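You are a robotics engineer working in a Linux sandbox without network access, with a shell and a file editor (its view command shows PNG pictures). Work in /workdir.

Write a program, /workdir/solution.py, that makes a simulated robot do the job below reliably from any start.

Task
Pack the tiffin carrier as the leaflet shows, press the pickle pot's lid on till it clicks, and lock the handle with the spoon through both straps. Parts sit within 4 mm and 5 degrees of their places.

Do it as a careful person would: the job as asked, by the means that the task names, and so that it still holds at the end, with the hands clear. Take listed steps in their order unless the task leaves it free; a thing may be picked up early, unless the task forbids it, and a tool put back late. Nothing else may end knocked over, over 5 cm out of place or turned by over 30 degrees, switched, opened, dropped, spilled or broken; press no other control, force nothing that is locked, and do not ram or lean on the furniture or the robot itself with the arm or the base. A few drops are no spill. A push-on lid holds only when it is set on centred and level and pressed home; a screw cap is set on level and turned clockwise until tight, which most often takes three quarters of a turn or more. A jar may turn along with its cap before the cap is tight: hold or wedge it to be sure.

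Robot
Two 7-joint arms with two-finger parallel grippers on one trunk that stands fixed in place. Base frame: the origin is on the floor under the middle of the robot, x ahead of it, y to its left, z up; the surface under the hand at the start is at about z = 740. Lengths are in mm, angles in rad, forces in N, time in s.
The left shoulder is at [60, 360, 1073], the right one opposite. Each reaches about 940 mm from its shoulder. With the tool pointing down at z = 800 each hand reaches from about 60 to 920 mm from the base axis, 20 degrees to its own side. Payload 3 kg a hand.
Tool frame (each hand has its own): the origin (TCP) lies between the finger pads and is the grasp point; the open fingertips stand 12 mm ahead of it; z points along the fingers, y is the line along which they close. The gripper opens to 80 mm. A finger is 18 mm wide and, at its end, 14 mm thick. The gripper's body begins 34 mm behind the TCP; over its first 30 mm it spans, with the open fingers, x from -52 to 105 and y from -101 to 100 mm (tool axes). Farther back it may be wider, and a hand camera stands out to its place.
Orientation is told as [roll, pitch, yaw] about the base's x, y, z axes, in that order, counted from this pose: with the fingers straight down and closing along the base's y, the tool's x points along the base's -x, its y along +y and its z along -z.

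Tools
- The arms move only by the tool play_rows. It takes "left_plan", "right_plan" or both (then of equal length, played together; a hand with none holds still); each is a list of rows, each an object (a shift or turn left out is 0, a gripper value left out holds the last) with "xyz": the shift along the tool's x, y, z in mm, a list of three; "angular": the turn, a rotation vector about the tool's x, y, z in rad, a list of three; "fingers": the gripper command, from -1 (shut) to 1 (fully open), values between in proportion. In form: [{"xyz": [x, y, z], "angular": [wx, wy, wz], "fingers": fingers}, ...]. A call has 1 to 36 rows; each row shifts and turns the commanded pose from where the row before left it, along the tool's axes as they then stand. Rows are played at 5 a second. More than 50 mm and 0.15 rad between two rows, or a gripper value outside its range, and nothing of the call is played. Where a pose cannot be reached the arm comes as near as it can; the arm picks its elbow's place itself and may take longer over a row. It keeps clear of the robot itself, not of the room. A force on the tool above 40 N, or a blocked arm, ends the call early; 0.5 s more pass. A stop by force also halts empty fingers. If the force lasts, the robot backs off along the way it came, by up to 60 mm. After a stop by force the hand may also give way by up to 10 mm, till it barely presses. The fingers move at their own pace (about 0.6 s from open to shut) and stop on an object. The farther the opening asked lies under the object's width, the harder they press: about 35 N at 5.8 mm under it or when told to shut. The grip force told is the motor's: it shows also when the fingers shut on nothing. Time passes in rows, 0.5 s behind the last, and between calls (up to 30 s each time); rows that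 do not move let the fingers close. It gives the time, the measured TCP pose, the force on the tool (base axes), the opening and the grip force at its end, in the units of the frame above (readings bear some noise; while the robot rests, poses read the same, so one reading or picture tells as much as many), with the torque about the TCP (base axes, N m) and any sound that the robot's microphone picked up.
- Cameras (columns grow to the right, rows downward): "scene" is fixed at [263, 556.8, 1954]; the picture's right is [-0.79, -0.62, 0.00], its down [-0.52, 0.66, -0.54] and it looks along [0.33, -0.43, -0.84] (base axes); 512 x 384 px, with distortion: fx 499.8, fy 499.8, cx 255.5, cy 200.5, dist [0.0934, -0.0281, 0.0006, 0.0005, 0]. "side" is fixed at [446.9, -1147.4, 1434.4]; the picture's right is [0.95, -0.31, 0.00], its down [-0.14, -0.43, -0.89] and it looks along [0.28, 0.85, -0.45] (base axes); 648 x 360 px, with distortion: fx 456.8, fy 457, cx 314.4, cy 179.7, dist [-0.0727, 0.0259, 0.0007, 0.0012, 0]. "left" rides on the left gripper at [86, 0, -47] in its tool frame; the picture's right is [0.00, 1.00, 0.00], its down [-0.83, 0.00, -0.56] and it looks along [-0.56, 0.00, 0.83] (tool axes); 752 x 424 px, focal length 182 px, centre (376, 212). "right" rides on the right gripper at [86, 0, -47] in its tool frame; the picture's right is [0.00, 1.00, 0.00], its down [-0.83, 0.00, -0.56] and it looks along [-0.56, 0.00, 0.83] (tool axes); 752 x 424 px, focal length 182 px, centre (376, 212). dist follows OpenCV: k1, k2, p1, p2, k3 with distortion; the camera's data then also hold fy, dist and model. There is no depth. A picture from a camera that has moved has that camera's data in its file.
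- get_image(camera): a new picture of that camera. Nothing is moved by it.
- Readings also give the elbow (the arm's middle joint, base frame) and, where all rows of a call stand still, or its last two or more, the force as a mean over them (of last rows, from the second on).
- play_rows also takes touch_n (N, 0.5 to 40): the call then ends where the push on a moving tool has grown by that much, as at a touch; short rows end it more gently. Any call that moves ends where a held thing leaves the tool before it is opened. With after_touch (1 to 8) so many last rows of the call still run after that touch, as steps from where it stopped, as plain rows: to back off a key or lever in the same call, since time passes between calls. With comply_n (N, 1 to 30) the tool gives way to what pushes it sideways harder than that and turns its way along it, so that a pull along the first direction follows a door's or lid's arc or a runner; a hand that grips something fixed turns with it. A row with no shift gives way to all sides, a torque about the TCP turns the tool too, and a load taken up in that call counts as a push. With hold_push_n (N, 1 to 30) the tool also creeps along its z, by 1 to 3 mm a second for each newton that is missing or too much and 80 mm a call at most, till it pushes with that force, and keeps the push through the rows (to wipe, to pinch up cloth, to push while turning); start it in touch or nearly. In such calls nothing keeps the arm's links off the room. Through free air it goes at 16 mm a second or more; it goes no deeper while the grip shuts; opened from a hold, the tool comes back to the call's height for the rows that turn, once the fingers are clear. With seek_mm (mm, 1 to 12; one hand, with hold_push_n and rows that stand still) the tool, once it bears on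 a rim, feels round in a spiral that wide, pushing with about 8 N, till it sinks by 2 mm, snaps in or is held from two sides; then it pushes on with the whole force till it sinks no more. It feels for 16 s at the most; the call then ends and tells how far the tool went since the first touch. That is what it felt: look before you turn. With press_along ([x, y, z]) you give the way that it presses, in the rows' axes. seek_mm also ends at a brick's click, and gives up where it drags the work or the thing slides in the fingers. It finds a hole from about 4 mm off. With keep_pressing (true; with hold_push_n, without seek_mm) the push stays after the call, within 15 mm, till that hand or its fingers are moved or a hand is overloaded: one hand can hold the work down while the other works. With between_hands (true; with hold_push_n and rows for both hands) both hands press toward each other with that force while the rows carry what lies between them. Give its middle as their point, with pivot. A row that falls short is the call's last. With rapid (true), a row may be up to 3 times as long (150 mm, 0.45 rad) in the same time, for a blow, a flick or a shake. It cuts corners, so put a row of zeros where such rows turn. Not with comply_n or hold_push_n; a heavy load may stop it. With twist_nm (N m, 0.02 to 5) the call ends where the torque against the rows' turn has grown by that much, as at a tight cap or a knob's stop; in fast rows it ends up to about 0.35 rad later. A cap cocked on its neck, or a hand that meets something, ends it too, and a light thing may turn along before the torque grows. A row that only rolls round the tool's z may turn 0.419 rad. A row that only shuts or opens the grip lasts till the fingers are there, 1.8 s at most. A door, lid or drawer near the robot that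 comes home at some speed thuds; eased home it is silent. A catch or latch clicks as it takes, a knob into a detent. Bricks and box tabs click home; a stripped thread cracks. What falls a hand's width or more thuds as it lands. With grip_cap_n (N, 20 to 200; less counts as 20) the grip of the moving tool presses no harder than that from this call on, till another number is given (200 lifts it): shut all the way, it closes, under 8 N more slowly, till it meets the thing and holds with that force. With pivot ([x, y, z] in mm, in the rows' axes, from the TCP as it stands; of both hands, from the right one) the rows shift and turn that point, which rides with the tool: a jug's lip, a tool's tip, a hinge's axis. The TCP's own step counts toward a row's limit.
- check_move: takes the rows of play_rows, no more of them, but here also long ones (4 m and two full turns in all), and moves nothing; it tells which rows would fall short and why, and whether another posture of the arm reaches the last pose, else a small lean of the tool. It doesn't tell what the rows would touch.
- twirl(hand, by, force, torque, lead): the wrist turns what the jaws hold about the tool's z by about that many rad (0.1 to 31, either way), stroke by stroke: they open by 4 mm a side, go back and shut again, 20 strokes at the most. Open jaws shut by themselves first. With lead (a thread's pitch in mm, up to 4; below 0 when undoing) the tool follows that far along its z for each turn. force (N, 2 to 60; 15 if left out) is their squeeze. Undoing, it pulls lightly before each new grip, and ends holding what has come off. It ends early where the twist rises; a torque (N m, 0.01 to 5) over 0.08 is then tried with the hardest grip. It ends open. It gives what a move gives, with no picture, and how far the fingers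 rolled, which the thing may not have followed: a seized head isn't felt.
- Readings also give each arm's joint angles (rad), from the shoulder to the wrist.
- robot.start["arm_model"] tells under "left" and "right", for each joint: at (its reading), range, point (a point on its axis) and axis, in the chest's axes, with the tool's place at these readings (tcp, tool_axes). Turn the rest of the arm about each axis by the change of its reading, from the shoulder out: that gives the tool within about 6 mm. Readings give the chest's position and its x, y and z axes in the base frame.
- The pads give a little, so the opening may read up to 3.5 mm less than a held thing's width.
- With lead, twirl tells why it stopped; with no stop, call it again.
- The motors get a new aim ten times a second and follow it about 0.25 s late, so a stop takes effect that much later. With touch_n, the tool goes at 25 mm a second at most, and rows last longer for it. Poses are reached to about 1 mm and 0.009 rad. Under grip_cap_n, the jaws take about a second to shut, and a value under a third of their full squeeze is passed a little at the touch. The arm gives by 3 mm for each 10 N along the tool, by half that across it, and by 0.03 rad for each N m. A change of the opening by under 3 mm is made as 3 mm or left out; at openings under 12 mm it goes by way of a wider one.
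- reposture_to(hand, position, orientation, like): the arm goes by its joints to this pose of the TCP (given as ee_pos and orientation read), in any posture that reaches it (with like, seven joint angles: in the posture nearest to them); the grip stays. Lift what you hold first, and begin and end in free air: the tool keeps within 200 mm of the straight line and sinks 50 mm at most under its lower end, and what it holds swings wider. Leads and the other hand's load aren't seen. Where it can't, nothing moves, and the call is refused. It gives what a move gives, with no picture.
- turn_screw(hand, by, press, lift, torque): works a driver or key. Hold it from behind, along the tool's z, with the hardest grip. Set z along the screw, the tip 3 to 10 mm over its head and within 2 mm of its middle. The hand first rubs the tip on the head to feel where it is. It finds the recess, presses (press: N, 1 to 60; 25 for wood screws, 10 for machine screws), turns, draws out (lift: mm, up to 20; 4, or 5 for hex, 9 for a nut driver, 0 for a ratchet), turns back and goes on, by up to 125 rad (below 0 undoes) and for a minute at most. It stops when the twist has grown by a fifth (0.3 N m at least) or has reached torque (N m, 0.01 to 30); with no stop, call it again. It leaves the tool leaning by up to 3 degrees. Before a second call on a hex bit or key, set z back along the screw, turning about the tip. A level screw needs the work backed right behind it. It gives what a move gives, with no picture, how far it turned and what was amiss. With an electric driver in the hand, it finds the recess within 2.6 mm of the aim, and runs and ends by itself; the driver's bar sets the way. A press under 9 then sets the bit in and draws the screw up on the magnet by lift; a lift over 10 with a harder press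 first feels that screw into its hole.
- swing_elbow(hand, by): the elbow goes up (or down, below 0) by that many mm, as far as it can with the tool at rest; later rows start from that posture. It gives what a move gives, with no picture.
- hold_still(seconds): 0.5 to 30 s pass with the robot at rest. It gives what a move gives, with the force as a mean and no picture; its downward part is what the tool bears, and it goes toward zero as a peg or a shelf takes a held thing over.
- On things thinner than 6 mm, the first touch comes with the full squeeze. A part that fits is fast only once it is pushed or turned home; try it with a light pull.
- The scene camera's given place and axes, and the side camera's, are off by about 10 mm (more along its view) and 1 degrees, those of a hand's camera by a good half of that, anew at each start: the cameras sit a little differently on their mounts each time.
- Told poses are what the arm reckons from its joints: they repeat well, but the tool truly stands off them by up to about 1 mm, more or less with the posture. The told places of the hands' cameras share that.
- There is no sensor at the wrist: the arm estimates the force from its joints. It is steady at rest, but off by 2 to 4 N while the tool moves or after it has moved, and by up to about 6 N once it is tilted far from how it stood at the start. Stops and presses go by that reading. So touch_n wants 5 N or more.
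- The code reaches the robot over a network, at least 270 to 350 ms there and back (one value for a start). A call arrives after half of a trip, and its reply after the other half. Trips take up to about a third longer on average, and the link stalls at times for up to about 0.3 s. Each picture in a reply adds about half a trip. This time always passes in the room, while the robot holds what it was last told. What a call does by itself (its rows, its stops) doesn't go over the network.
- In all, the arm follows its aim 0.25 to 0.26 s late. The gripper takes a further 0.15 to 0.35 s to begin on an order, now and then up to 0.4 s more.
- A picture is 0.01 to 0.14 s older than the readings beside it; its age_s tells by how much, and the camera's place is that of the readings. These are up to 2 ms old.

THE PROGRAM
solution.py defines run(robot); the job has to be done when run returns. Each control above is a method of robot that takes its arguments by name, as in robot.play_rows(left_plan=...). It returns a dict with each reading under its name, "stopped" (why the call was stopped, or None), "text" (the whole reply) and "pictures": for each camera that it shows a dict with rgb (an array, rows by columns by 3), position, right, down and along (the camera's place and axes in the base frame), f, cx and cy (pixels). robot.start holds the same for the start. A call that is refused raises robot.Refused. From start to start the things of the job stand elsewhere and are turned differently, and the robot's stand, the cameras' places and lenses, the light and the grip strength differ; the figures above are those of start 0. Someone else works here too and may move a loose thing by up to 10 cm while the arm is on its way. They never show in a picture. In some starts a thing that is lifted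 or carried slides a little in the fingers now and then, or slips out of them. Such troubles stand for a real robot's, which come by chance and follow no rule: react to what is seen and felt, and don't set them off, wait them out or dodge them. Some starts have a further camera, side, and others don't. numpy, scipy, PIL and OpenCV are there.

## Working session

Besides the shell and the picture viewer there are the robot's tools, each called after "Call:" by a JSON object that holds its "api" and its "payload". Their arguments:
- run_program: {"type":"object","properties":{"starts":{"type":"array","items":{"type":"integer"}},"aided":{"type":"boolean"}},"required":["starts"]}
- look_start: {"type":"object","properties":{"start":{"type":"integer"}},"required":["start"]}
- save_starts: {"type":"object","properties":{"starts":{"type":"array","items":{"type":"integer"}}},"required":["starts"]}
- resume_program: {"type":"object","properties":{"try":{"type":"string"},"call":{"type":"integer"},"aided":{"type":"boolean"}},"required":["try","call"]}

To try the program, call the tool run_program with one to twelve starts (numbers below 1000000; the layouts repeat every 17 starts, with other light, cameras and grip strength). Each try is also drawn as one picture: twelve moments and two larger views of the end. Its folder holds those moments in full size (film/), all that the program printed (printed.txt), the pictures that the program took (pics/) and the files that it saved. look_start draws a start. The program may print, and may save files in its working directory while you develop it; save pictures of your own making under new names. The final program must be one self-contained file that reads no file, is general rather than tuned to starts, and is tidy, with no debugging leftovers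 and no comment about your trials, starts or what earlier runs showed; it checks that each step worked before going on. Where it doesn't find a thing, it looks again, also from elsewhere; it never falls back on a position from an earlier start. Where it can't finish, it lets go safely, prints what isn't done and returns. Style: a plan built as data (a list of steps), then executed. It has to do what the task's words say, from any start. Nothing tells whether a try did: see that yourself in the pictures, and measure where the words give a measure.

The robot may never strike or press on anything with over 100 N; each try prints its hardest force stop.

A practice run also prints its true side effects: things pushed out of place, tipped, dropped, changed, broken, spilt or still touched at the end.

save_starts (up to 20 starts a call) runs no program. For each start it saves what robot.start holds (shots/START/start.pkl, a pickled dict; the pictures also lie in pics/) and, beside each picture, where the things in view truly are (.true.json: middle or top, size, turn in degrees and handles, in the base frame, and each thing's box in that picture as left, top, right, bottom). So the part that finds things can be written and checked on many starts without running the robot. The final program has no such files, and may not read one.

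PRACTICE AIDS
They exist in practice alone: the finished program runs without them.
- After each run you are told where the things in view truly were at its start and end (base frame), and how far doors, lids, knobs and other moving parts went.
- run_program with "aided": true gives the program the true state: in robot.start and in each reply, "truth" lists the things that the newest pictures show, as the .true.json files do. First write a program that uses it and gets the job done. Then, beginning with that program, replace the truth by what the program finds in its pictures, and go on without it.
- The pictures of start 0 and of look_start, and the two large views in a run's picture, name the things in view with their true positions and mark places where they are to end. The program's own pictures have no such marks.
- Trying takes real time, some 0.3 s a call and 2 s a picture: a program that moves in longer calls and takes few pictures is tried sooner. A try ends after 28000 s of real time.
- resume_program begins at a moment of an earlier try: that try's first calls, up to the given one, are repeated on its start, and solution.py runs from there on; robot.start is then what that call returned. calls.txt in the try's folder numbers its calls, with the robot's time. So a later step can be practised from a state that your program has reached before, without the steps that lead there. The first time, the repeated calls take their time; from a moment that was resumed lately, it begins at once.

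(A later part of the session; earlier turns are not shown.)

```bash
cd /workdir && cat src/40_parts.py && cat src/70_plan.py src/00_head.py
```

```text
# ---------------------------------------------------------------- the parts
# A part's own frame has its origin under its middle and z up.  The frame's
# straps, the handle's plate and the spoon's stem lie along x.

TIN_RADIUS, TIN_HEIGHT = 57.5, 52.0
STRAP_AT, STRAP_TOP = 60.6, 194.7
SLOT_LOW, SLOT_HIGH = 174.0, 181.5
BOWL_AT, SPOON_TIP, SPOON_TRAVEL = 78.0, -100.0, 168.0
ON_SIDE = pose((0, -25, 19.2), rotation(rad(-93) * X))
STEEL, HOLLOW = dict(contrast=1, layer="white"), dict(contrast=-1, layer="white")
RED, BLUE = dict(contrast=1, layer="red"), dict(contrast=1, layer="blue")


def facing(edges, eye, low=-1.0, high=1.0):
    """The part of a circle whose outward side is turned so far toward the eye."""
    toward = np.sum(edges.outward * unit((eye - edges.points) * (1, 1, 0)), 1)
    return edges.only((toward >= low) & (toward <= high))


def rod_outline(start, end, radius, eye, **look):
    start, end = np.asarray(start, float), np.asarray(end, float)
    axis = unit(end - start)
    to_eye = eye - start - axis * np.dot(eye - start, axis)
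    near = min(radius / max(norm(to_eye), 1e-6), 0.99)
    across = np.cross(axis, unit(to_eye)) * np.sqrt(1 - near ** 2)
    sides = [near * unit(to_eye) + sign * across for sign in (-1, 1)]
    return [line(start + radius * side, end + radius * side, side, **look) for side in sides]


def silhouette(cloud, eye, count, **look):
    """The outline of a convex cloud of points, evenly spread as the eye sees it."""
    sight = cloud - eye
    axes = np.linalg.svd(sight.mean(0)[None])[2]
    flat = sight @ axes[1:].T / (sight @ axes[0])[:, None]
    hull = cv2.convexHull(flat.astype(np.float32), returnPoints=False)[:, 0]
    corners = cloud[np.r_[hull, hull[0]]]
    length = np.r_[0, np.cumsum(norm(np.diff(unit(corners - eye), axis=0)))]
    marks = np.interp(np.linspace(0, length[-1], count, endpoint=False), length, np.arange(len(corners)))
    sides = np.diff(corners, axis=0)[marks.astype(int)]
    points = corners[marks.astype(int)] + (marks % 1)[:, None] * sides
    outward = unit(np.cross(sides, points - eye))
    outward *= np.sign(np.sum(outward * (points - cloud.mean(0)), 1))[:, None]
    return Edges(points, unit(sides), outward, **look)


def not_behind(edges, eye, inside):
    """The points whose line of sight doesn't pass through the space that inside() tells."""
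    depth = np.arange(3.0, 150.0, 3.0)[None, :, None]
    sight = edges.points[:, None] + depth * unit(eye - edges.points)[:, None]
    return edges.only(~inside(sight).any(1))


def in_drum(radius, low, high):
    return lambda p: (norm(p[..., :2]) < radius) & (p[..., 2] > low) & (p[..., 2] < high)


def tin_outline(eye):
    return [circle(TIN_RADIUS, 50.9, **STEEL), circle(54.7, 50.5, **HOLLOW)]


def lid_outline(eye):
    rim = not_behind(circle(TIN_RADIUS, 8.3, **STEEL), eye, in_drum(15, 10, 29))
    knob_top = facing(circle(13.6, 26.8, 30, **HOLLOW), eye, high=-0.1)
    knob_foot = facing(circle(13.6, 13, 40, weight=2, **HOLLOW), eye, low=0.3)
    return [rim, knob_top, knob_foot] + rod_outline((0, 0, 15), (0, 0, 25), 13.6, eye, weight=2, **HOLLOW)


def pot_outline(eye):
    return [facing(circle(19.7, 27.4, 60, **STEEL), eye, high=-0.3), circle(17.7, 27.4, 60, **HOLLOW),
            facing(circle(22.2, 1.2, 60, weight=0.5, **STEEL), eye, low=0.3)]


def pot_lid_outline(eye):
    return [facing(circle(23.6, 10.8, 72, **BLUE), eye, high=0.0), facing(circle(23.5, 0, 72, **BLUE), eye, low=0.15)]


def grip_outline(eye):
    return silhouette(np.vstack([drum(8, -40, 40), drum(6.3, -42, 42)])[:, ::-1] + 42 * Z, eye, 90, weight=1.5, **RED)


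def handle_outline(eye):
    top, edges = 3.4, []
    for sign in (-1, 1):
        end = top if sign * eye[0] < 71 else 0.5
        edges += [line((-69, sign * 19, top), (69, sign * 19, top), sign * Y, 3, **STEEL),
                  line((sign * 71, -17, end), (sign * 71, 17, end), sign * X, **STEEL)]
        if sign * eye[0] > 57.3:
            edges.append(line((sign * 64, -11, top), (sign * 64, 11, top), -sign * X, **STEEL))
        if sign * eye[0] < 64:
            edges.append(line((sign * 57.3, -11, top), (sign * 57.3, 11, top), sign * X, **STEEL))

    def in_grip(p):
        return (np.abs(p[..., 0]) < 46) & (np.hypot(p[..., 1], p[..., 2] - 42) < 10)

    return [not_behind(part, eye, in_grip) for part in edges] + [grip_outline(eye)]


def handle_side_outline(eye):
    """The handle on its side: the plate's narrow upper face and the grip."""
    edges = [grip_outline(carry(inverse(ON_SIDE), eye))]
    for sign in (-1, 1):
        face = 2 + 2.2 * sign
        edges += [line((-69, -18.6, face), (69, -18.6, face), sign * Z, 3, **STEEL),
                  line((sign * 71, -18.6, 1), (sign * 71, -18.6, 3), sign * X, 1, weight=2, **STEEL)]
    return [part.at(ON_SIDE) for part in edges]


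def bowl_outline(eye):
    angles = np.linspace(-2.6, 2.6, 44)
    return [Edges((22.1, 15, 0) * heading(angles) + (BOWL_AT, 0, 0.4),
                  unit((22.1, 15, 0) * heading(angles + np.pi / 2)), heading(angles), **STEEL)]


def spoon_outline(eye):
    """The spoon's origin lies on the upper face of its stem."""
    edges = bowl_outline(eye) + [line((SPOON_TIP, -1, 0), (SPOON_TIP, 1, 0), -X, 1, weight=2, **STEEL)]
    for sign in (-1, 1):
        edges += [line((-88, sign * 5, 0), (53, sign * 5, 0), sign * Y, 3, **STEEL),
                  line((-99, sign * 2, 0), (-91, sign * 4.7, 0), sign * Y, 1.5, **STEEL)]
    return edges


def strap_outline(eye, sign, low):
    """One strap from this height up.  Its flanks mirror the room, but its narrow top faces are bright."""
    corners = [(-11.8, low), (-11.8, 185), (-4.5, STRAP_TOP), (4.5, STRAP_TOP), (11.8, 185), (11.8, low)]
    front = 1.5 * np.sign(eye[0] - sign * STRAP_AT)
    edges = []
    for a, b in zip(corners, corners[1:]):
        a, b = np.array([sign * STRAP_AT, *a]), np.array([sign * STRAP_AT, *b])
        along = unit(b - a)
        outward = np.cross(X, along)
        turned_to_eye = np.dot(outward, unit(eye - a))
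        if outward[2] > 0.1 and turned_to_eye > 0.2:
            edges += [line(a + along + x * X, b - along + x * X, x * X, count=7, weight=2, **STEEL)
                      for x in (-1.5, 1.5)]
        else:
            face = -front if turned_to_eye > 0 else front
            edges.append(line(a + along + face * X, b - along + face * X, outward + face * X / 3,
                              6 if norm(b - a) > 30 else 2, weight=0.6))
    return edges


def frame_outline(eye, filled=0.0, low=14.0):
    """Edges of the frame, filled with tins up to a height; the straps from low upward."""
    base = facing(circle(62.0, 4.0, 120, **STEEL), eye, low=0.05 if filled else -1)
    edges = [base.only(np.abs(base.points[:, 1]) > 14)] + strap_outline(eye, -1, low) + strap_outline(eye, 1, low)
    return [not_behind(part, eye, in_drum(TIN_RADIUS + 0.5, 8, filled)) for part in edges] if filled else edges


def leaflet_outline(eye):
    """The leaflet is a tent of card.  Its origin lies in the middle of its front edge."""
    edges = [line((0, -205, 1), (0, 205, 1), -X, 8, **STEEL)]
    for sign in (-1, 1):
        foot, ridge = np.array([0, sign * 210, 0]), np.array([96, sign * 210, 265])
        knee = foot + 0.15 * (ridge - foot)
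        edges += [line(foot, knee, sign * Y, 4, weight=2, **STEEL), line(knee, ridge, sign * Y, 10)]
    return edges


@dataclass
class Solid:
    """An upright column with a rounded, oblong footprint."""
    place: np.ndarray
    half: tuple
    rounding: float
    top: float

    def at(self, place):
        return Solid(place @ self.place, self.half, self.rounding, self.top)

    @property
    def summit(self):
        return self.place[2, 3] + self.top

    def offsets(self, points):
        """How far points lie beside the column, and how far above it."""
        x, y, z = np.moveaxis(points - self.place[:3, 3], -1, 0)
        cos, sin = np.cos(yaw_of(self.place)), np.sin(yaw_of(self.place))
        along, across = np.abs(cos * x + sin * y) - self.half[0], np.abs(cos * y - sin * x) - self.half[1]
        return np.hypot(np.maximum(along, 0), np.maximum(across, 0)) - self.rounding, z - self.top

    def distance(self, points):
        beside, above = self.offsets(points)
        return np.hypot(np.maximum(beside, 0), np.maximum(above, 0)) + np.minimum(np.maximum(beside, above), 0)

    def underside(self):
        """Points spread over the footprint."""
        reach = np.add(self.half, self.rounding)
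        grid = box_corners(*(np.linspace(-r, r, int(r / 9) + 2) for r in reach), (0,))
        over = np.maximum(np.abs(grid[:, :2]) - self.half, 0)
        grid[:, :2] -= np.sign(grid[:, :2]) * unit(over) * np.maximum(norm(over) - self.rounding, 0)[:, None]
        return carry(self.place, grid)


def column(radius, top, half=(0, 0), at=(0, 0, 0)):
    return Solid(pose(at), half, radius, top)


@dataclass(eq=False)
class Hold:
    """A way to hold a part: the tool's pose in the part's frame and what speaks against it."""
    grip: np.ndarray
    cost: float = 0.0


LEANS = {0: 0, -12: 0.3, -24: 1.8, -36: 4, 12: 6, 18: 10}     # farther forward, the camera sinks below a rim


def holds(point, yaws, leans=LEANS, rolls={0: 0}):
    """Holds at a point.  Leans, and rolls about the part's x, are given in degrees with their cost."""
    return [Hold(pose(point, rotation(rad(roll) * X)) @ tool_pose((0, 0, 0), rad(yaw), rad(lean)),
                 leans[lean] + rolls[roll]) for yaw, lean, roll in itertools.product(yaws, leans, rolls)]


@dataclass(eq=False)
class Part:
    name: str
    outline: callable
    solids: list
    turns: int                  # in how many turns about z it looks the same
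    holds: list = None
    width: float = None         # between the shut fingers
    gape: float = None          # opening of the fingers round it
    seat: np.ndarray = None     # its place in the frame
    hue: float = None           # of the food in it, in degrees
    squeeze: float = FIRM       # the most that it bears
    heights: tuple = (0.0,)     # at which its origin may lie over the table
    lying: np.ndarray = None    # if it has fallen over: the pose of its upright form in this one

    def body(self):
        """Convex clouds of points that span the part."""
        return [np.vstack([solid.underside(), solid.underside() + solid.top * Z]) for solid in self.solids]


ROUND = 36


def tin(name, seat, hue):
    return Part(name, tin_outline, [column(TIN_RADIUS, TIN_HEIGHT)], ROUND,
                holds((0, 56, 49.5), (0, 180)), 3.5, 26, pose(seat * Z), hue)


FRAME = Part("frame", frame_outline,
             [column(62, 10)] + [column(0, STRAP_TOP, (1.5, 12), (x, 0, 0)) for x in (-STRAP_AT, STRAP_AT)], 2,
             holds((STRAP_AT, 0, 175), (90, -90), {**LEANS, 28: 12, 40: 15}), 3, 30)
RICE, CURRY, SALAD = tin("rice tin", 4, 42), tin("curry tin", 50, 12), tin("salad tin", 96, 78)
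POT = Part("pickle pot", pot_outline, [column(22, 28)], ROUND,
           holds((0, 0, 25), (0,)), 44, 49, pose(106 * Z), squeeze=GENTLE)
POT_LID = Part("pot lid", pot_lid_outline, [column(24, 11)], ROUND,
               holds((0, 0, 12.5), (0,), {**LEANS, 24: 11}), 46.5, 60, pose(127.5 * Z), squeeze=GENTLE)
LID = Part("tiffin lid", lid_outline, [column(TIN_RADIUS, 12), column(14, 28)], ROUND,
           holds((0, 0, 24.5), (0,)), 27, 46, pose(142 * Z))
HANDLE = Part("handle", handle_outline, [column(0, 4, (71, 19)), column(8, 50, (36, 9))], 2,
              holds((0, 0, 38.5), (0,), {-12: 0, 0: 0.5, -24: 1.5, 20: 12}, {0: 0, -14: 2, 14: 2, -28: 6, 28: 6}),
              15, 36, pose(170 * Z))
SPOON = Part("spoon", spoon_outline, [column(5, 1, (95, 0)), column(15, 1, (7, 0), (BOWL_AT, 0, 0))], 1,
             holds((BOWL_AT, 0, 0), (180,), {15: 0, 22: 0.2}) + holds((BOWL_AT, 0, 8), (180,), {10: 30}),
             27.5, 46, pose((12, 0, 177)), heights=(20.5, 4.5))
HOOKS = holds((0, 86, 38), (0, 180), {0: 0}, {-20: 0})     # wide open, with one finger inside a tin's rim
SPOON_REST = column(0, 18, (60, 16), (0, 0, -SPOON.heights[0]))
LEAFLET = Part("leaflet", leaflet_outline,
               [column(0, 53 * (k + 1), (96 - 19 * k, 210), (96, 0, 0)) for k in range(5)], 1)
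TINS = [RICE, CURRY, SALAD]
CONTENTS = TINS + [POT, POT_LID, LID, HANDLE, SPOON]
FALLEN = [replace(POT_LID, lying=pose(11 * Z, rotation(np.pi * X))),
          Part(HANDLE.name, handle_side_outline, [column(0, 38, (71, 2), (0, -23, 0)), column(0, 36, (42, 25))], 1,
               holds((54, -23.5, 32), (180,), {0: 0, 12: 2, -12: 3})
               + holds((-54, -23.5, 32), (0,), {0: 0, 12: 2, -12: 3}), 4, 26, lying=ON_SIDE)]


def forms(part):
    """A part standing upright, and then the ways in which it may lie after a fall."""
    return [form for form in [FRAME, LEAFLET] + CONTENTS + FALLEN if form.name == part.name]


def carrier_outline(packed, low=14.0):
    """The outline of the frame with these parts in it: straps, base and the uppermost tin or lid."""
    tiers = [part for part in TINS + [LID] if part in packed]

    def outline(eye):
        if not tiers:
            return frame_outline(eye, 0, low)
        top = tiers[-1]
        edges = [edges.at(top.seat) for edges in top.outline(eye - top.seat[:3, 3])]
        return edges + frame_outline(eye, top.seat[2, 3] + top.solids[0].top - 3, low)

    return outline


def straps_outline(eye):
    """The straps' heads over the packed tins."""
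    return frame_outline(eye, 150, 150)


def head_outline(eye):
    """The top of the packed carrier: straps, lid and handle."""
    return straps_outline(eye) + [edges.at(part.seat) for part in (LID, HANDLE)
                                  for edges in part.outline(eye - part.seat[:3, 3])]


def spoon_pose(frame, tip):
    """The spoon in line with the slots, its tip at this x of the frame."""
    return frame @ pose((tip - SPOON_TIP, 0, (SLOT_LOW + SLOT_HIGH) / 2 + 0.5))


# ---------------------------------------------------------------- the plan

@dataclass
class Step:
    words: str
    action: callable
    parts: tuple = ()


PLAN = [
    Step("find the parts", Packer.survey),
    Step("stand the frame where both hands reach it", Packer.place_frame),
    Step("set the rice tin in the frame", Packer.pack, (RICE,)),
    Step("set the curry tin on the rice tin", Packer.pack, (CURRY,)),
    Step("set the salad tin on the curry tin", Packer.pack, (SALAD,)),
    Step("set the pickle pot in the salad tin", Packer.pack, (POT,)),
    Step("lay the pot's lid on the pot", Packer.pack, (POT_LID,)),
    Step("press the pot's lid on till it clicks", Packer.press, (POT_LID,)),
    Step("lay the tiffin lid on the salad tin", Packer.pack, (LID,)),
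    Step("slip the handle over both straps", Packer.pack, (HANDLE,)),
    Step("lock the handle with the spoon through both straps", Packer.lock, (SPOON,)),
    Step("see that the spoon lies in its place", Packer.settle, (SPOON,)),
    Step("take the hands away", Packer.withdraw),
]


def run(robot):
    packer = Packer(robot)
    for number, step in enumerate(PLAN):
        if not packer.carry_out(step):
            packer.give_up()
            print("Not done: " + "; ".join(left.words for left in PLAN[number:]) + ".")
            return
    print("The tiffin carrier is packed and locked.")
"""Pack a tiffin carrier with two arms.

The job is a list of steps (PLAN, at the end of the file).  Every step looks
for its part, takes it, measures how it lies in the fingers, sets it in its
place and looks at the result.  Lengths are in mm and angles in rad; a pose is
a 4 x 4 matrix in the robot's base frame.
"""
import contextlib
import copy
import itertools
from dataclasses import dataclass, field, replace

import cv2
import numpy as np
from scipy.optimize import least_squares
from scipy.spatial.transform import Rotation
```

```bash
cd /workdir && cat src/50_planning.py
```

```text
# ---------------------------------------------------------------- room for the hands

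def balls(radius, xs, ys, zs):
    centres = box_corners(xs, ys, zs)
    return np.column_stack([centres, np.full(len(centres), radius)])


HAND = np.vstack([balls(12, (-10, 10), np.linspace(-91, 91, 11), (-46, -70)),
                  balls(16, (-12, 12), np.linspace(-87, 87, 8), (-94,)),
                  balls(10, (-46,), (-8, 8), (-51, -68)),
                  balls(20, (92,), (0,), (-60,)), balls(9, (66,), (0,), (-72,)), balls(9, (46,), (0,), (-81,)),
                  balls(48, (0,), (0,), (-150, -200)), balls(25, (0,), (-68, 68), (-132,))])
# The forearm's balls: how far they lie back from the wrist, how far toward the other arm, and their radius.
FOREARM = np.array([(0, 0, 68), (0, 78, 60), (70, 85, 48), (140, 65, 50), (160, 0, 50), (240, 0, 60)])
NOTHING = np.zeros((0, 4))
MEETING, APART = (600, 0, 1070), 170.0


def finger_balls(*openings):
    return np.vstack([balls(7, (-3, 3), (-opening / 2 - y, opening / 2 + y), (z,))
                      for opening in openings for y, z in ((7.3, 3.5), (11, -8), (19, -22))])


def placed(shape, tools):
    """Centres and radii of balls given in the tool's frame, for an array of tool poses."""
    centres = np.einsum("nij,kj->nki", tools[:, :3, :3], shape[:, :3]) + tools[:, None, :3, 3]
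    return centres, shape[:, 3]


def arm_balls(arm, tools, more=NOTHING):
    """Balls that cover hand, wrist and forearm, and more that ride with the tool."""
    centres, radii = placed(np.vstack([HAND, more]), tools)
    wrist = arm.wrist(tools)
    back = unit(unit(arm.shoulder - wrist) + 0.25 * Z)
    inward = arm.side * unit(np.cross(back, tools[:, :3, 2]))
    forearm = wrist[:, None] + FOREARM[:, :2] @ np.stack([back, inward], 1)
    return np.concatenate([centres, forearm], 1), np.r_[radii, FOREARM[:, 2]]


def clearance(centres, radii, solids, table=-np.inf, ample=60.0):
    """For each pose, the least distance of its balls from the solids and the table."""
    least = np.minimum((centres[..., 2] - radii - table).min(1), ample)
    middles = centres.mean(0)
    spread = norm(centres - middles).max(0) + radii
    for solid in solids:
        near = (solid.distance(middles) - spread < ample) & (centres[..., 2].min(0) - radii < solid.summit + ample)
        if near.any():
            least = np.minimum(least, (solid.distance(centres[:, near]) - radii[near]).min(1))
    return least


def shortfall(margin, least, ample):
    """No cost with an ample margin, more the smaller it is, and no way under the least."""
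    return np.where(margin < least, np.inf, 8 * (np.maximum(ample - margin, 0) / (ample - least)) ** 2)


def within_reach(arm, tool, spare=8.0):
    """The pose, drawn toward the shoulder as far as it must be."""
    for _ in range(2):
        lack = max(spare - arm.spare_reach(tool), 0)
        tool = shifted(tool, lack * unit((arm.shoulder - arm.wrist(tool)) * (1, 1, 0)))
    return tool


def raised(place, height):
    return shifted(place, max(height - place[2, 3], 0) * Z)


def stance_cost(arm, tools, openings, around, under, table, rise=0.0):
    """How awkward each of these tool poses is.

    The fingers may touch the solids under the hand, but not those around it.
    The arm must also reach the pose that lies rise higher.
    """
    higher = tools.copy()
    higher[:, 2, 3] += rise
    turn, turn_left = arm.wrist_turn(tools)
    cost = (shortfall(np.minimum(arm.spare_reach(tools), arm.spare_reach(higher)), 8, 45)
            + shortfall(turn_left, 0.3, 0.7) + 0.1 * turn ** 2)
    cost[tools[:, 2, 3] < table + FINGERTIP] = np.inf
    able = np.isfinite(cost)
    if able.any():
        room = np.minimum(clearance(*arm_balls(arm, tools[able]), around + under, table, 22),
                          clearance(*placed(finger_balls(*openings), tools[able]), around, ample=22))
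        cost[able] += shortfall(room, 4, 22)
    return cost


def meeting(fallen, grip, giver, taker):
    """How a fallen part passes from one hand to the other: the cost, both tool poses and the new hold."""
    part, grip = forms(fallen)[0], inverse(fallen.lying) @ grip
    places = np.vstack([turned_copies(upright(MEETING, rad(taker.side * yaw)) @ pose(axes=rotation(np.pi / 2 * Y)), 36)
                        for yaw in (90, 60, 120)])

    def strain(arm, tools):
        turn, turn_left = arm.wrist_turn(tools)
        axis, far = tools[:, :3, 2], tools @ pose(-APART * Z)
        in_line = np.sum(axis * unit(arm.wrist(tools) - arm.shoulder - 300 * Z), 1)
        upright_far = np.array([pointing_down(tool) for tool in far])
        reach = np.min([arm.spare_reach(poses) for poses in (tools, far, upright_far)], 0)
        return (shortfall(turn_left, 1, 2) + 0.1 * turn ** 2 + shortfall(reach, 30, 120)
                + shortfall(-in_line, -0.7, -0.2) + 8 * (1 + axis[:, 2]) ** 2)

    def hand(part, tool):
        centres, radii = placed(np.vstack([HAND, finger_balls(part.gape, part.width)]), tool[None])
        return centres[0], radii

    (others, other_radii), giving, options = hand(fallen, grip), strain(giver, places @ grip), []
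    for hold in part.holds:
        for taken in turned_copies(np.eye(4), part.turns) @ hold.grip:
            centres, radii = hand(part, taken)
            room = (norm(centres[:, None] - others) - radii[:, None] - other_radii).min()
            if room > 4:
                cost = hold.cost + shortfall(room, 4, 30) + giving + strain(taker, places @ taken)
                options.append((cost.min(), places[cost.argmin()] @ grip, places[cost.argmin()] @ taken, hold))
    return min(options, key=lambda option: option[0], default=(np.inf, None, None, None))


def look_pose(point, distance, yaw, elevation):
    """The tool pose whose camera looks at a point along yaw, from that far and that high."""
    tool = tool_pose((0, 0, 0), yaw, np.pi / 2 - CAMERA_DIP - elevation)
    camera = tool @ NOMINAL_MOUNT
    return shifted(tool, point - distance * camera[:3, 2] - camera[:3, 3])


# ---------------------------------------------------------------- choosing arms, holds and places

RELAY_COST, FAILURE_COST = 10.0, 5.0


@dataclass
class Transfer:
    """How an arm takes a part from one pose to another."""
    part: Part
    arm: Arm
    hold: Hold
    grip: np.ndarray            # the tool's pose in the part's frame, as last measured
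    source: np.ndarray
    target: np.ndarray
    cost: float


@dataclass
class Layout:
    """Where things are: the loose parts, those in the frame, and what only stands in the way."""
    table: float
    places: dict = field(default_factory=dict)
    packed: tuple = ()
    fixtures: list = field(default_factory=list)
    worktop: np.ndarray = None
    failed: list = field(default_factory=list)      # arms and holds that have not worked

    def moved(self, part, place):
        others = {other: at for other, at in self.places.items() if other not in forms(part)}
        return replace(self, places={**others, part: place})

    def form_of(self, part):
        """The form in which a part lies, or None if it has not been seen yet."""
        return next((form for form in forms(part) if form in self.places), None)

    def packing(self, part):
        return replace(self, packed=self.packed + (part,))

    def unpacking(self, part):
        return replace(self, packed=tuple(other for other in self.packed if other is not part))

    def seat(self, part):
        return self.places[FRAME] @ part.seat

    def place(self, part):
        return self.seat(part) if part in self.packed else self.places[part]

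    def solids_of(self, parts):
        return [solid.at(self.place(part)) for part in parts for solid in part.solids]

    def solids(self, *but):
        return self.fixtures + self.solids_of(part for part in self.places if part not in but)

    def in_frame(self, part, place):
        return part is not FRAME and norm((place - self.places[FRAME])[:2, 3]) < 20

    def stance(self, arm, part, grip, place):
        """Of a part's poses that look alike, the one in which the arm holds it best, and the cost."""
        places, below, rise, cost = turned_copies(place, part.turns), [], 30, 0
        if self.in_frame(part, place):
            below = [other for other in self.packed if other.turns == ROUND and other is not part]
            rise = max(self.table + STRAP_TOP + 12 - place[2, 3], rise)
            if part is SPOON:
                places = turned_copies(self.places[FRAME], 2) @ part.seat
                cost = stance_cost(arm, places @ pose(SPOON_TRAVEL * X) @ grip, [part.gape], self.solids(part), [],
                                   self.table)
        under = self.solids_of(below) + [solid.at(place) for solid in part.solids]
        cost += stance_cost(arm, places @ grip, (part.gape, part.width), self.solids(part, *below), under,
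                            self.table, rise)
        return places[cost.argmin()], cost.min()

    def hold_cost(self, arm, hold):
        return hold.cost + FAILURE_COST * self.failed.count((arm, hold))

    def pick_up(self, arms, fallen):
        """The best way to take a fallen part up so as to hand it over, or None."""
        best = None
        for hold, (arm, other) in itertools.product(fallen.holds, (arms, arms[::-1])):
            source, cost = self.stance(arm, fallen, hold.grip, self.places[fallen])
            cost += self.hold_cost(arm, hold) + meeting(fallen, hold.grip, arm, other)[0]
            if cost < (best.cost if best else np.inf):
                best = Transfer(fallen, arm, hold, hold.grip, source, source, cost)
        return best

    def transfer(self, arms, part, target):
        """The best way to bring a part straight to a target, or None."""
        best = None
        for hold, arm in itertools.product(sorted(part.holds, key=lambda hold: hold.cost), arms):
            limit, cost = best.cost if best else np.inf, self.hold_cost(arm, hold)
            if cost < limit:
                end, more = self.stance(arm, part, hold.grip, target)
                cost += more
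            if cost < limit:
                source, more = self.stance(arm, part, hold.grip, self.places[part])
                if cost + more < limit:
                    best = Transfer(part, arm, hold, hold.grip, source, end, cost + more)
        return best

    def pull(self, arms, tin):
        """The best way to hook a tin by its rim and slide it along the table, or None."""
        starts, others, best = turned_copies(self.places[tin], ROUND), self.solids(tin), None
        ends = starts @ pose(70 * Y)
        room = clearance(ends[:, None, :3, 3], np.array([TIN_RADIUS]), others)
        for hold, arm in itertools.product(HOOKS, arms):
            cost = shortfall(room, 5, 30) + sum(stance_cost(arm, places @ hold.grip, [80], others, [], self.table)
                                                for places in (starts, ends))
            if cost.min() < (best.cost if best else np.inf):
                best = Transfer(tin, arm, hold, hold.grip, starts[cost.argmin()], ends[cost.argmin()], cost.min())
        return best

    def free_spots(self, part, margin, step):
        """Points of the worktop where the part would stand that far from everything else, and how far."""
        radius = max(norm(solid.underside()[:, :2]).max() for solid in part.solids)
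        (x0, y0), (x1, y1) = self.worktop.min(0), self.worktop.max(0)
        spots = box_corners(np.arange(x0, x1, step), np.arange(y0, y1, step), (self.table,))
        spots = spots[[cv2.pointPolygonTest(self.worktop, (x, y), True) > radius for x, y, _ in spots]]
        room = clearance(spots[:, None], np.array([radius]), self.solids(part))
        return spots[room > margin], room[room > margin]

    def relay(self, arms, part):
        """A transfer to a free spot from which the part can then be packed, or None."""
        spots, room = self.free_spots(part, 20, 30)
        here, frame = self.places[part][:3, 3], self.places[FRAME][:3, 3]
        packer = min(arms, key=lambda arm: norm(arm.shoulder - frame))
        taker = min(arms, key=lambda arm: norm(arm.shoulder - here))
        promise = (sum(np.maximum(norm((spots - arm.shoulder)[:, :2]) - 700, 0) for arm in (packer, taker))
                   + np.maximum(60 - room, 0) + np.maximum(220 - norm(spots - frame), 0) + 0.1 * norm(spots - here))
        best = None
        for spot in spots[np.argsort(promise)[:6]]:
            for yaw in (0,) if part.turns == ROUND else (0, np.pi / 2):
                place = upright(spot, yaw)
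                first = self.transfer(arms, part, place)
                second = first and self.moved(part, place).transfer(arms, part, self.seat(part))
                if second and (best is None or first.cost + second.cost + RELAY_COST < best.cost):
                    best = replace(first, cost=first.cost + second.cost + RELAY_COST)
        return best

    def next_transfer(self, arms, part):
        """The next move toward packing a part: to its seat, or to a spot from which that is easier."""
        direct = self.transfer(arms, part, self.seat(part))
        if part is SPOON or (direct and direct.cost < RELAY_COST + 2):
            return direct
        return min(filter(None, (direct, self.relay(arms, part))), key=lambda move: move.cost, default=None)

    def watch_poses(self, arm, frame, along, holder, holder_tools):
        """Tool poses, low to high, from which an arm sees the spoon's way while the other one holds it."""
        point = carry(frame, (along, 0, SLOT_LOW))
        yaw = yaw_of(frame) + np.pi / 2 * np.sign(np.dot(frame[:3, 1], point - arm.shoulder))
        others, other_radii = arm_balls(holder, holder_tools, finger_balls(SPOON.gape))
        solids = self.solids(SPOON) + [column(20, SLOT_HIGH, (140, 0), (130, 0, 0)).at(frame)]
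        poses = []
        for elevation in rad(np.array([10, 27, 45])):
            options = list(itertools.product((165, 200, 240, 290), rad(np.arange(-45, 46, 15))))
            tools = np.array([look_pose(point, distance, yaw + turn, elevation) for distance, turn in options])
            cost = (stance_cost(arm, tools, [80], solids, [], self.table)
                    + [((distance - 150) / 40) ** 2 + 8 * turn ** 2 for distance, turn in options])
            centres, radii = arm_balls(arm, tools, finger_balls(80))
            for best in np.argsort(cost)[:np.isfinite(cost).sum()]:
                apart = norm(centres[best][None, :, None] - others[:, None]) - radii[:, None] - other_radii
                if apart.min() > 35:
                    poses.append(tools[best])
                    break
        return poses

    def locking_cost(self, arms):
        move = self.transfer(arms, SPOON, self.seat(SPOON))
        if not move:
            return 1000
        watcher = arms[move.arm is arms[0]]
        tools = np.array([move.target @ pose(back * X) @ move.grip for back in (0, SPOON_TRAVEL)])
        poses = self.watch_poses(watcher, move.target @ inverse(SPOON.seat), STRAP_AT, move.arm, tools)
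        return 2 * move.cost + (500, 300, 15, 0)[len(poses)]

    def packing_cost(self, arms, limit=np.inf):
        """How awkward it is to pack what is left, with the frame where it stands."""
        layout, total = self, 0.0
        for part in CONTENTS[:-1]:
            if part not in self.packed and total < limit:
                direct = layout.transfer(arms, part, layout.seat(part))
                if direct and direct.cost < RELAY_COST + 4:
                    total += direct.cost
                else:
                    total += min(direct.cost if direct else np.inf, RELAY_COST + 4 + layout.awkwardness(arms, part))
                layout = layout.packing(part)
        return total + layout.locking_cost(arms) if total < limit else total

    def awkwardness(self, arms, part):
        """The cost of taking a part up and of packing it, each in its own best way."""
        return sum(min(300, *(hold.cost + self.stance(arm, part, hold.grip, place)[1]
                              for hold in part.holds for arm in arms))
                   for place in (self.places[part], self.seat(part)))

    def frame_cost(self, arms, place, limit=np.inf):
        """The packing cost with the frame at a place, given that it may come to stand a little off."""
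        if self.moved(FRAME, place).packing_cost(arms, limit) >= limit:
            return np.inf
        offsets = 4 * heading(rad(np.array([45, 135, 225, 315])))
        return np.mean([self.moved(FRAME, shifted(place, offset)).packing_cost(arms) for offset in offsets])

    def frame_move(self, arms):
        """The transfer that brings the frame to where packing is easiest, or None if it may stay."""
        spots, room = self.free_spots(FRAME, 14, 10)
        bowl, across = carry(self.places[SPOON], BOWL_AT * X), self.places[SPOON][:3, 1]
        beside_bowl = spots - bowl - np.clip((spots - bowl) @ across, -90, 90)[:, None] * across
        far = np.sort([norm((spots - arm.shoulder)[:, :2]) for arm in arms], 0)
        promise = (np.maximum(far[0] - 720, 0) + 0.5 * np.clip(far[1] - 740, 0, 120) + np.maximum(45 - room, 0)
                   + 3 * np.maximum(112 - norm(beside_bowl[:, :2]), 0)
                   + 0.05 * norm(spots - self.places[FRAME][:3, 3]))
        best, limit = None, self.frame_cost(arms, self.places[FRAME]) - RELAY_COST / 2
        for _ in range(min(20, len(spots))):
            spot = spots[promise.argmin()]
            promise = promise + 1000 * (norm(spots - spot) < 28)
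            for yaw in rad(np.array([90, 70, 110])):
                move = self.transfer(arms, FRAME, upright(spot, yaw))
                if move:
                    cost = move.cost + self.frame_cost(arms, move.target, limit - move.cost)
                    if cost < limit:
                        best, limit = move, cost
        return best
```

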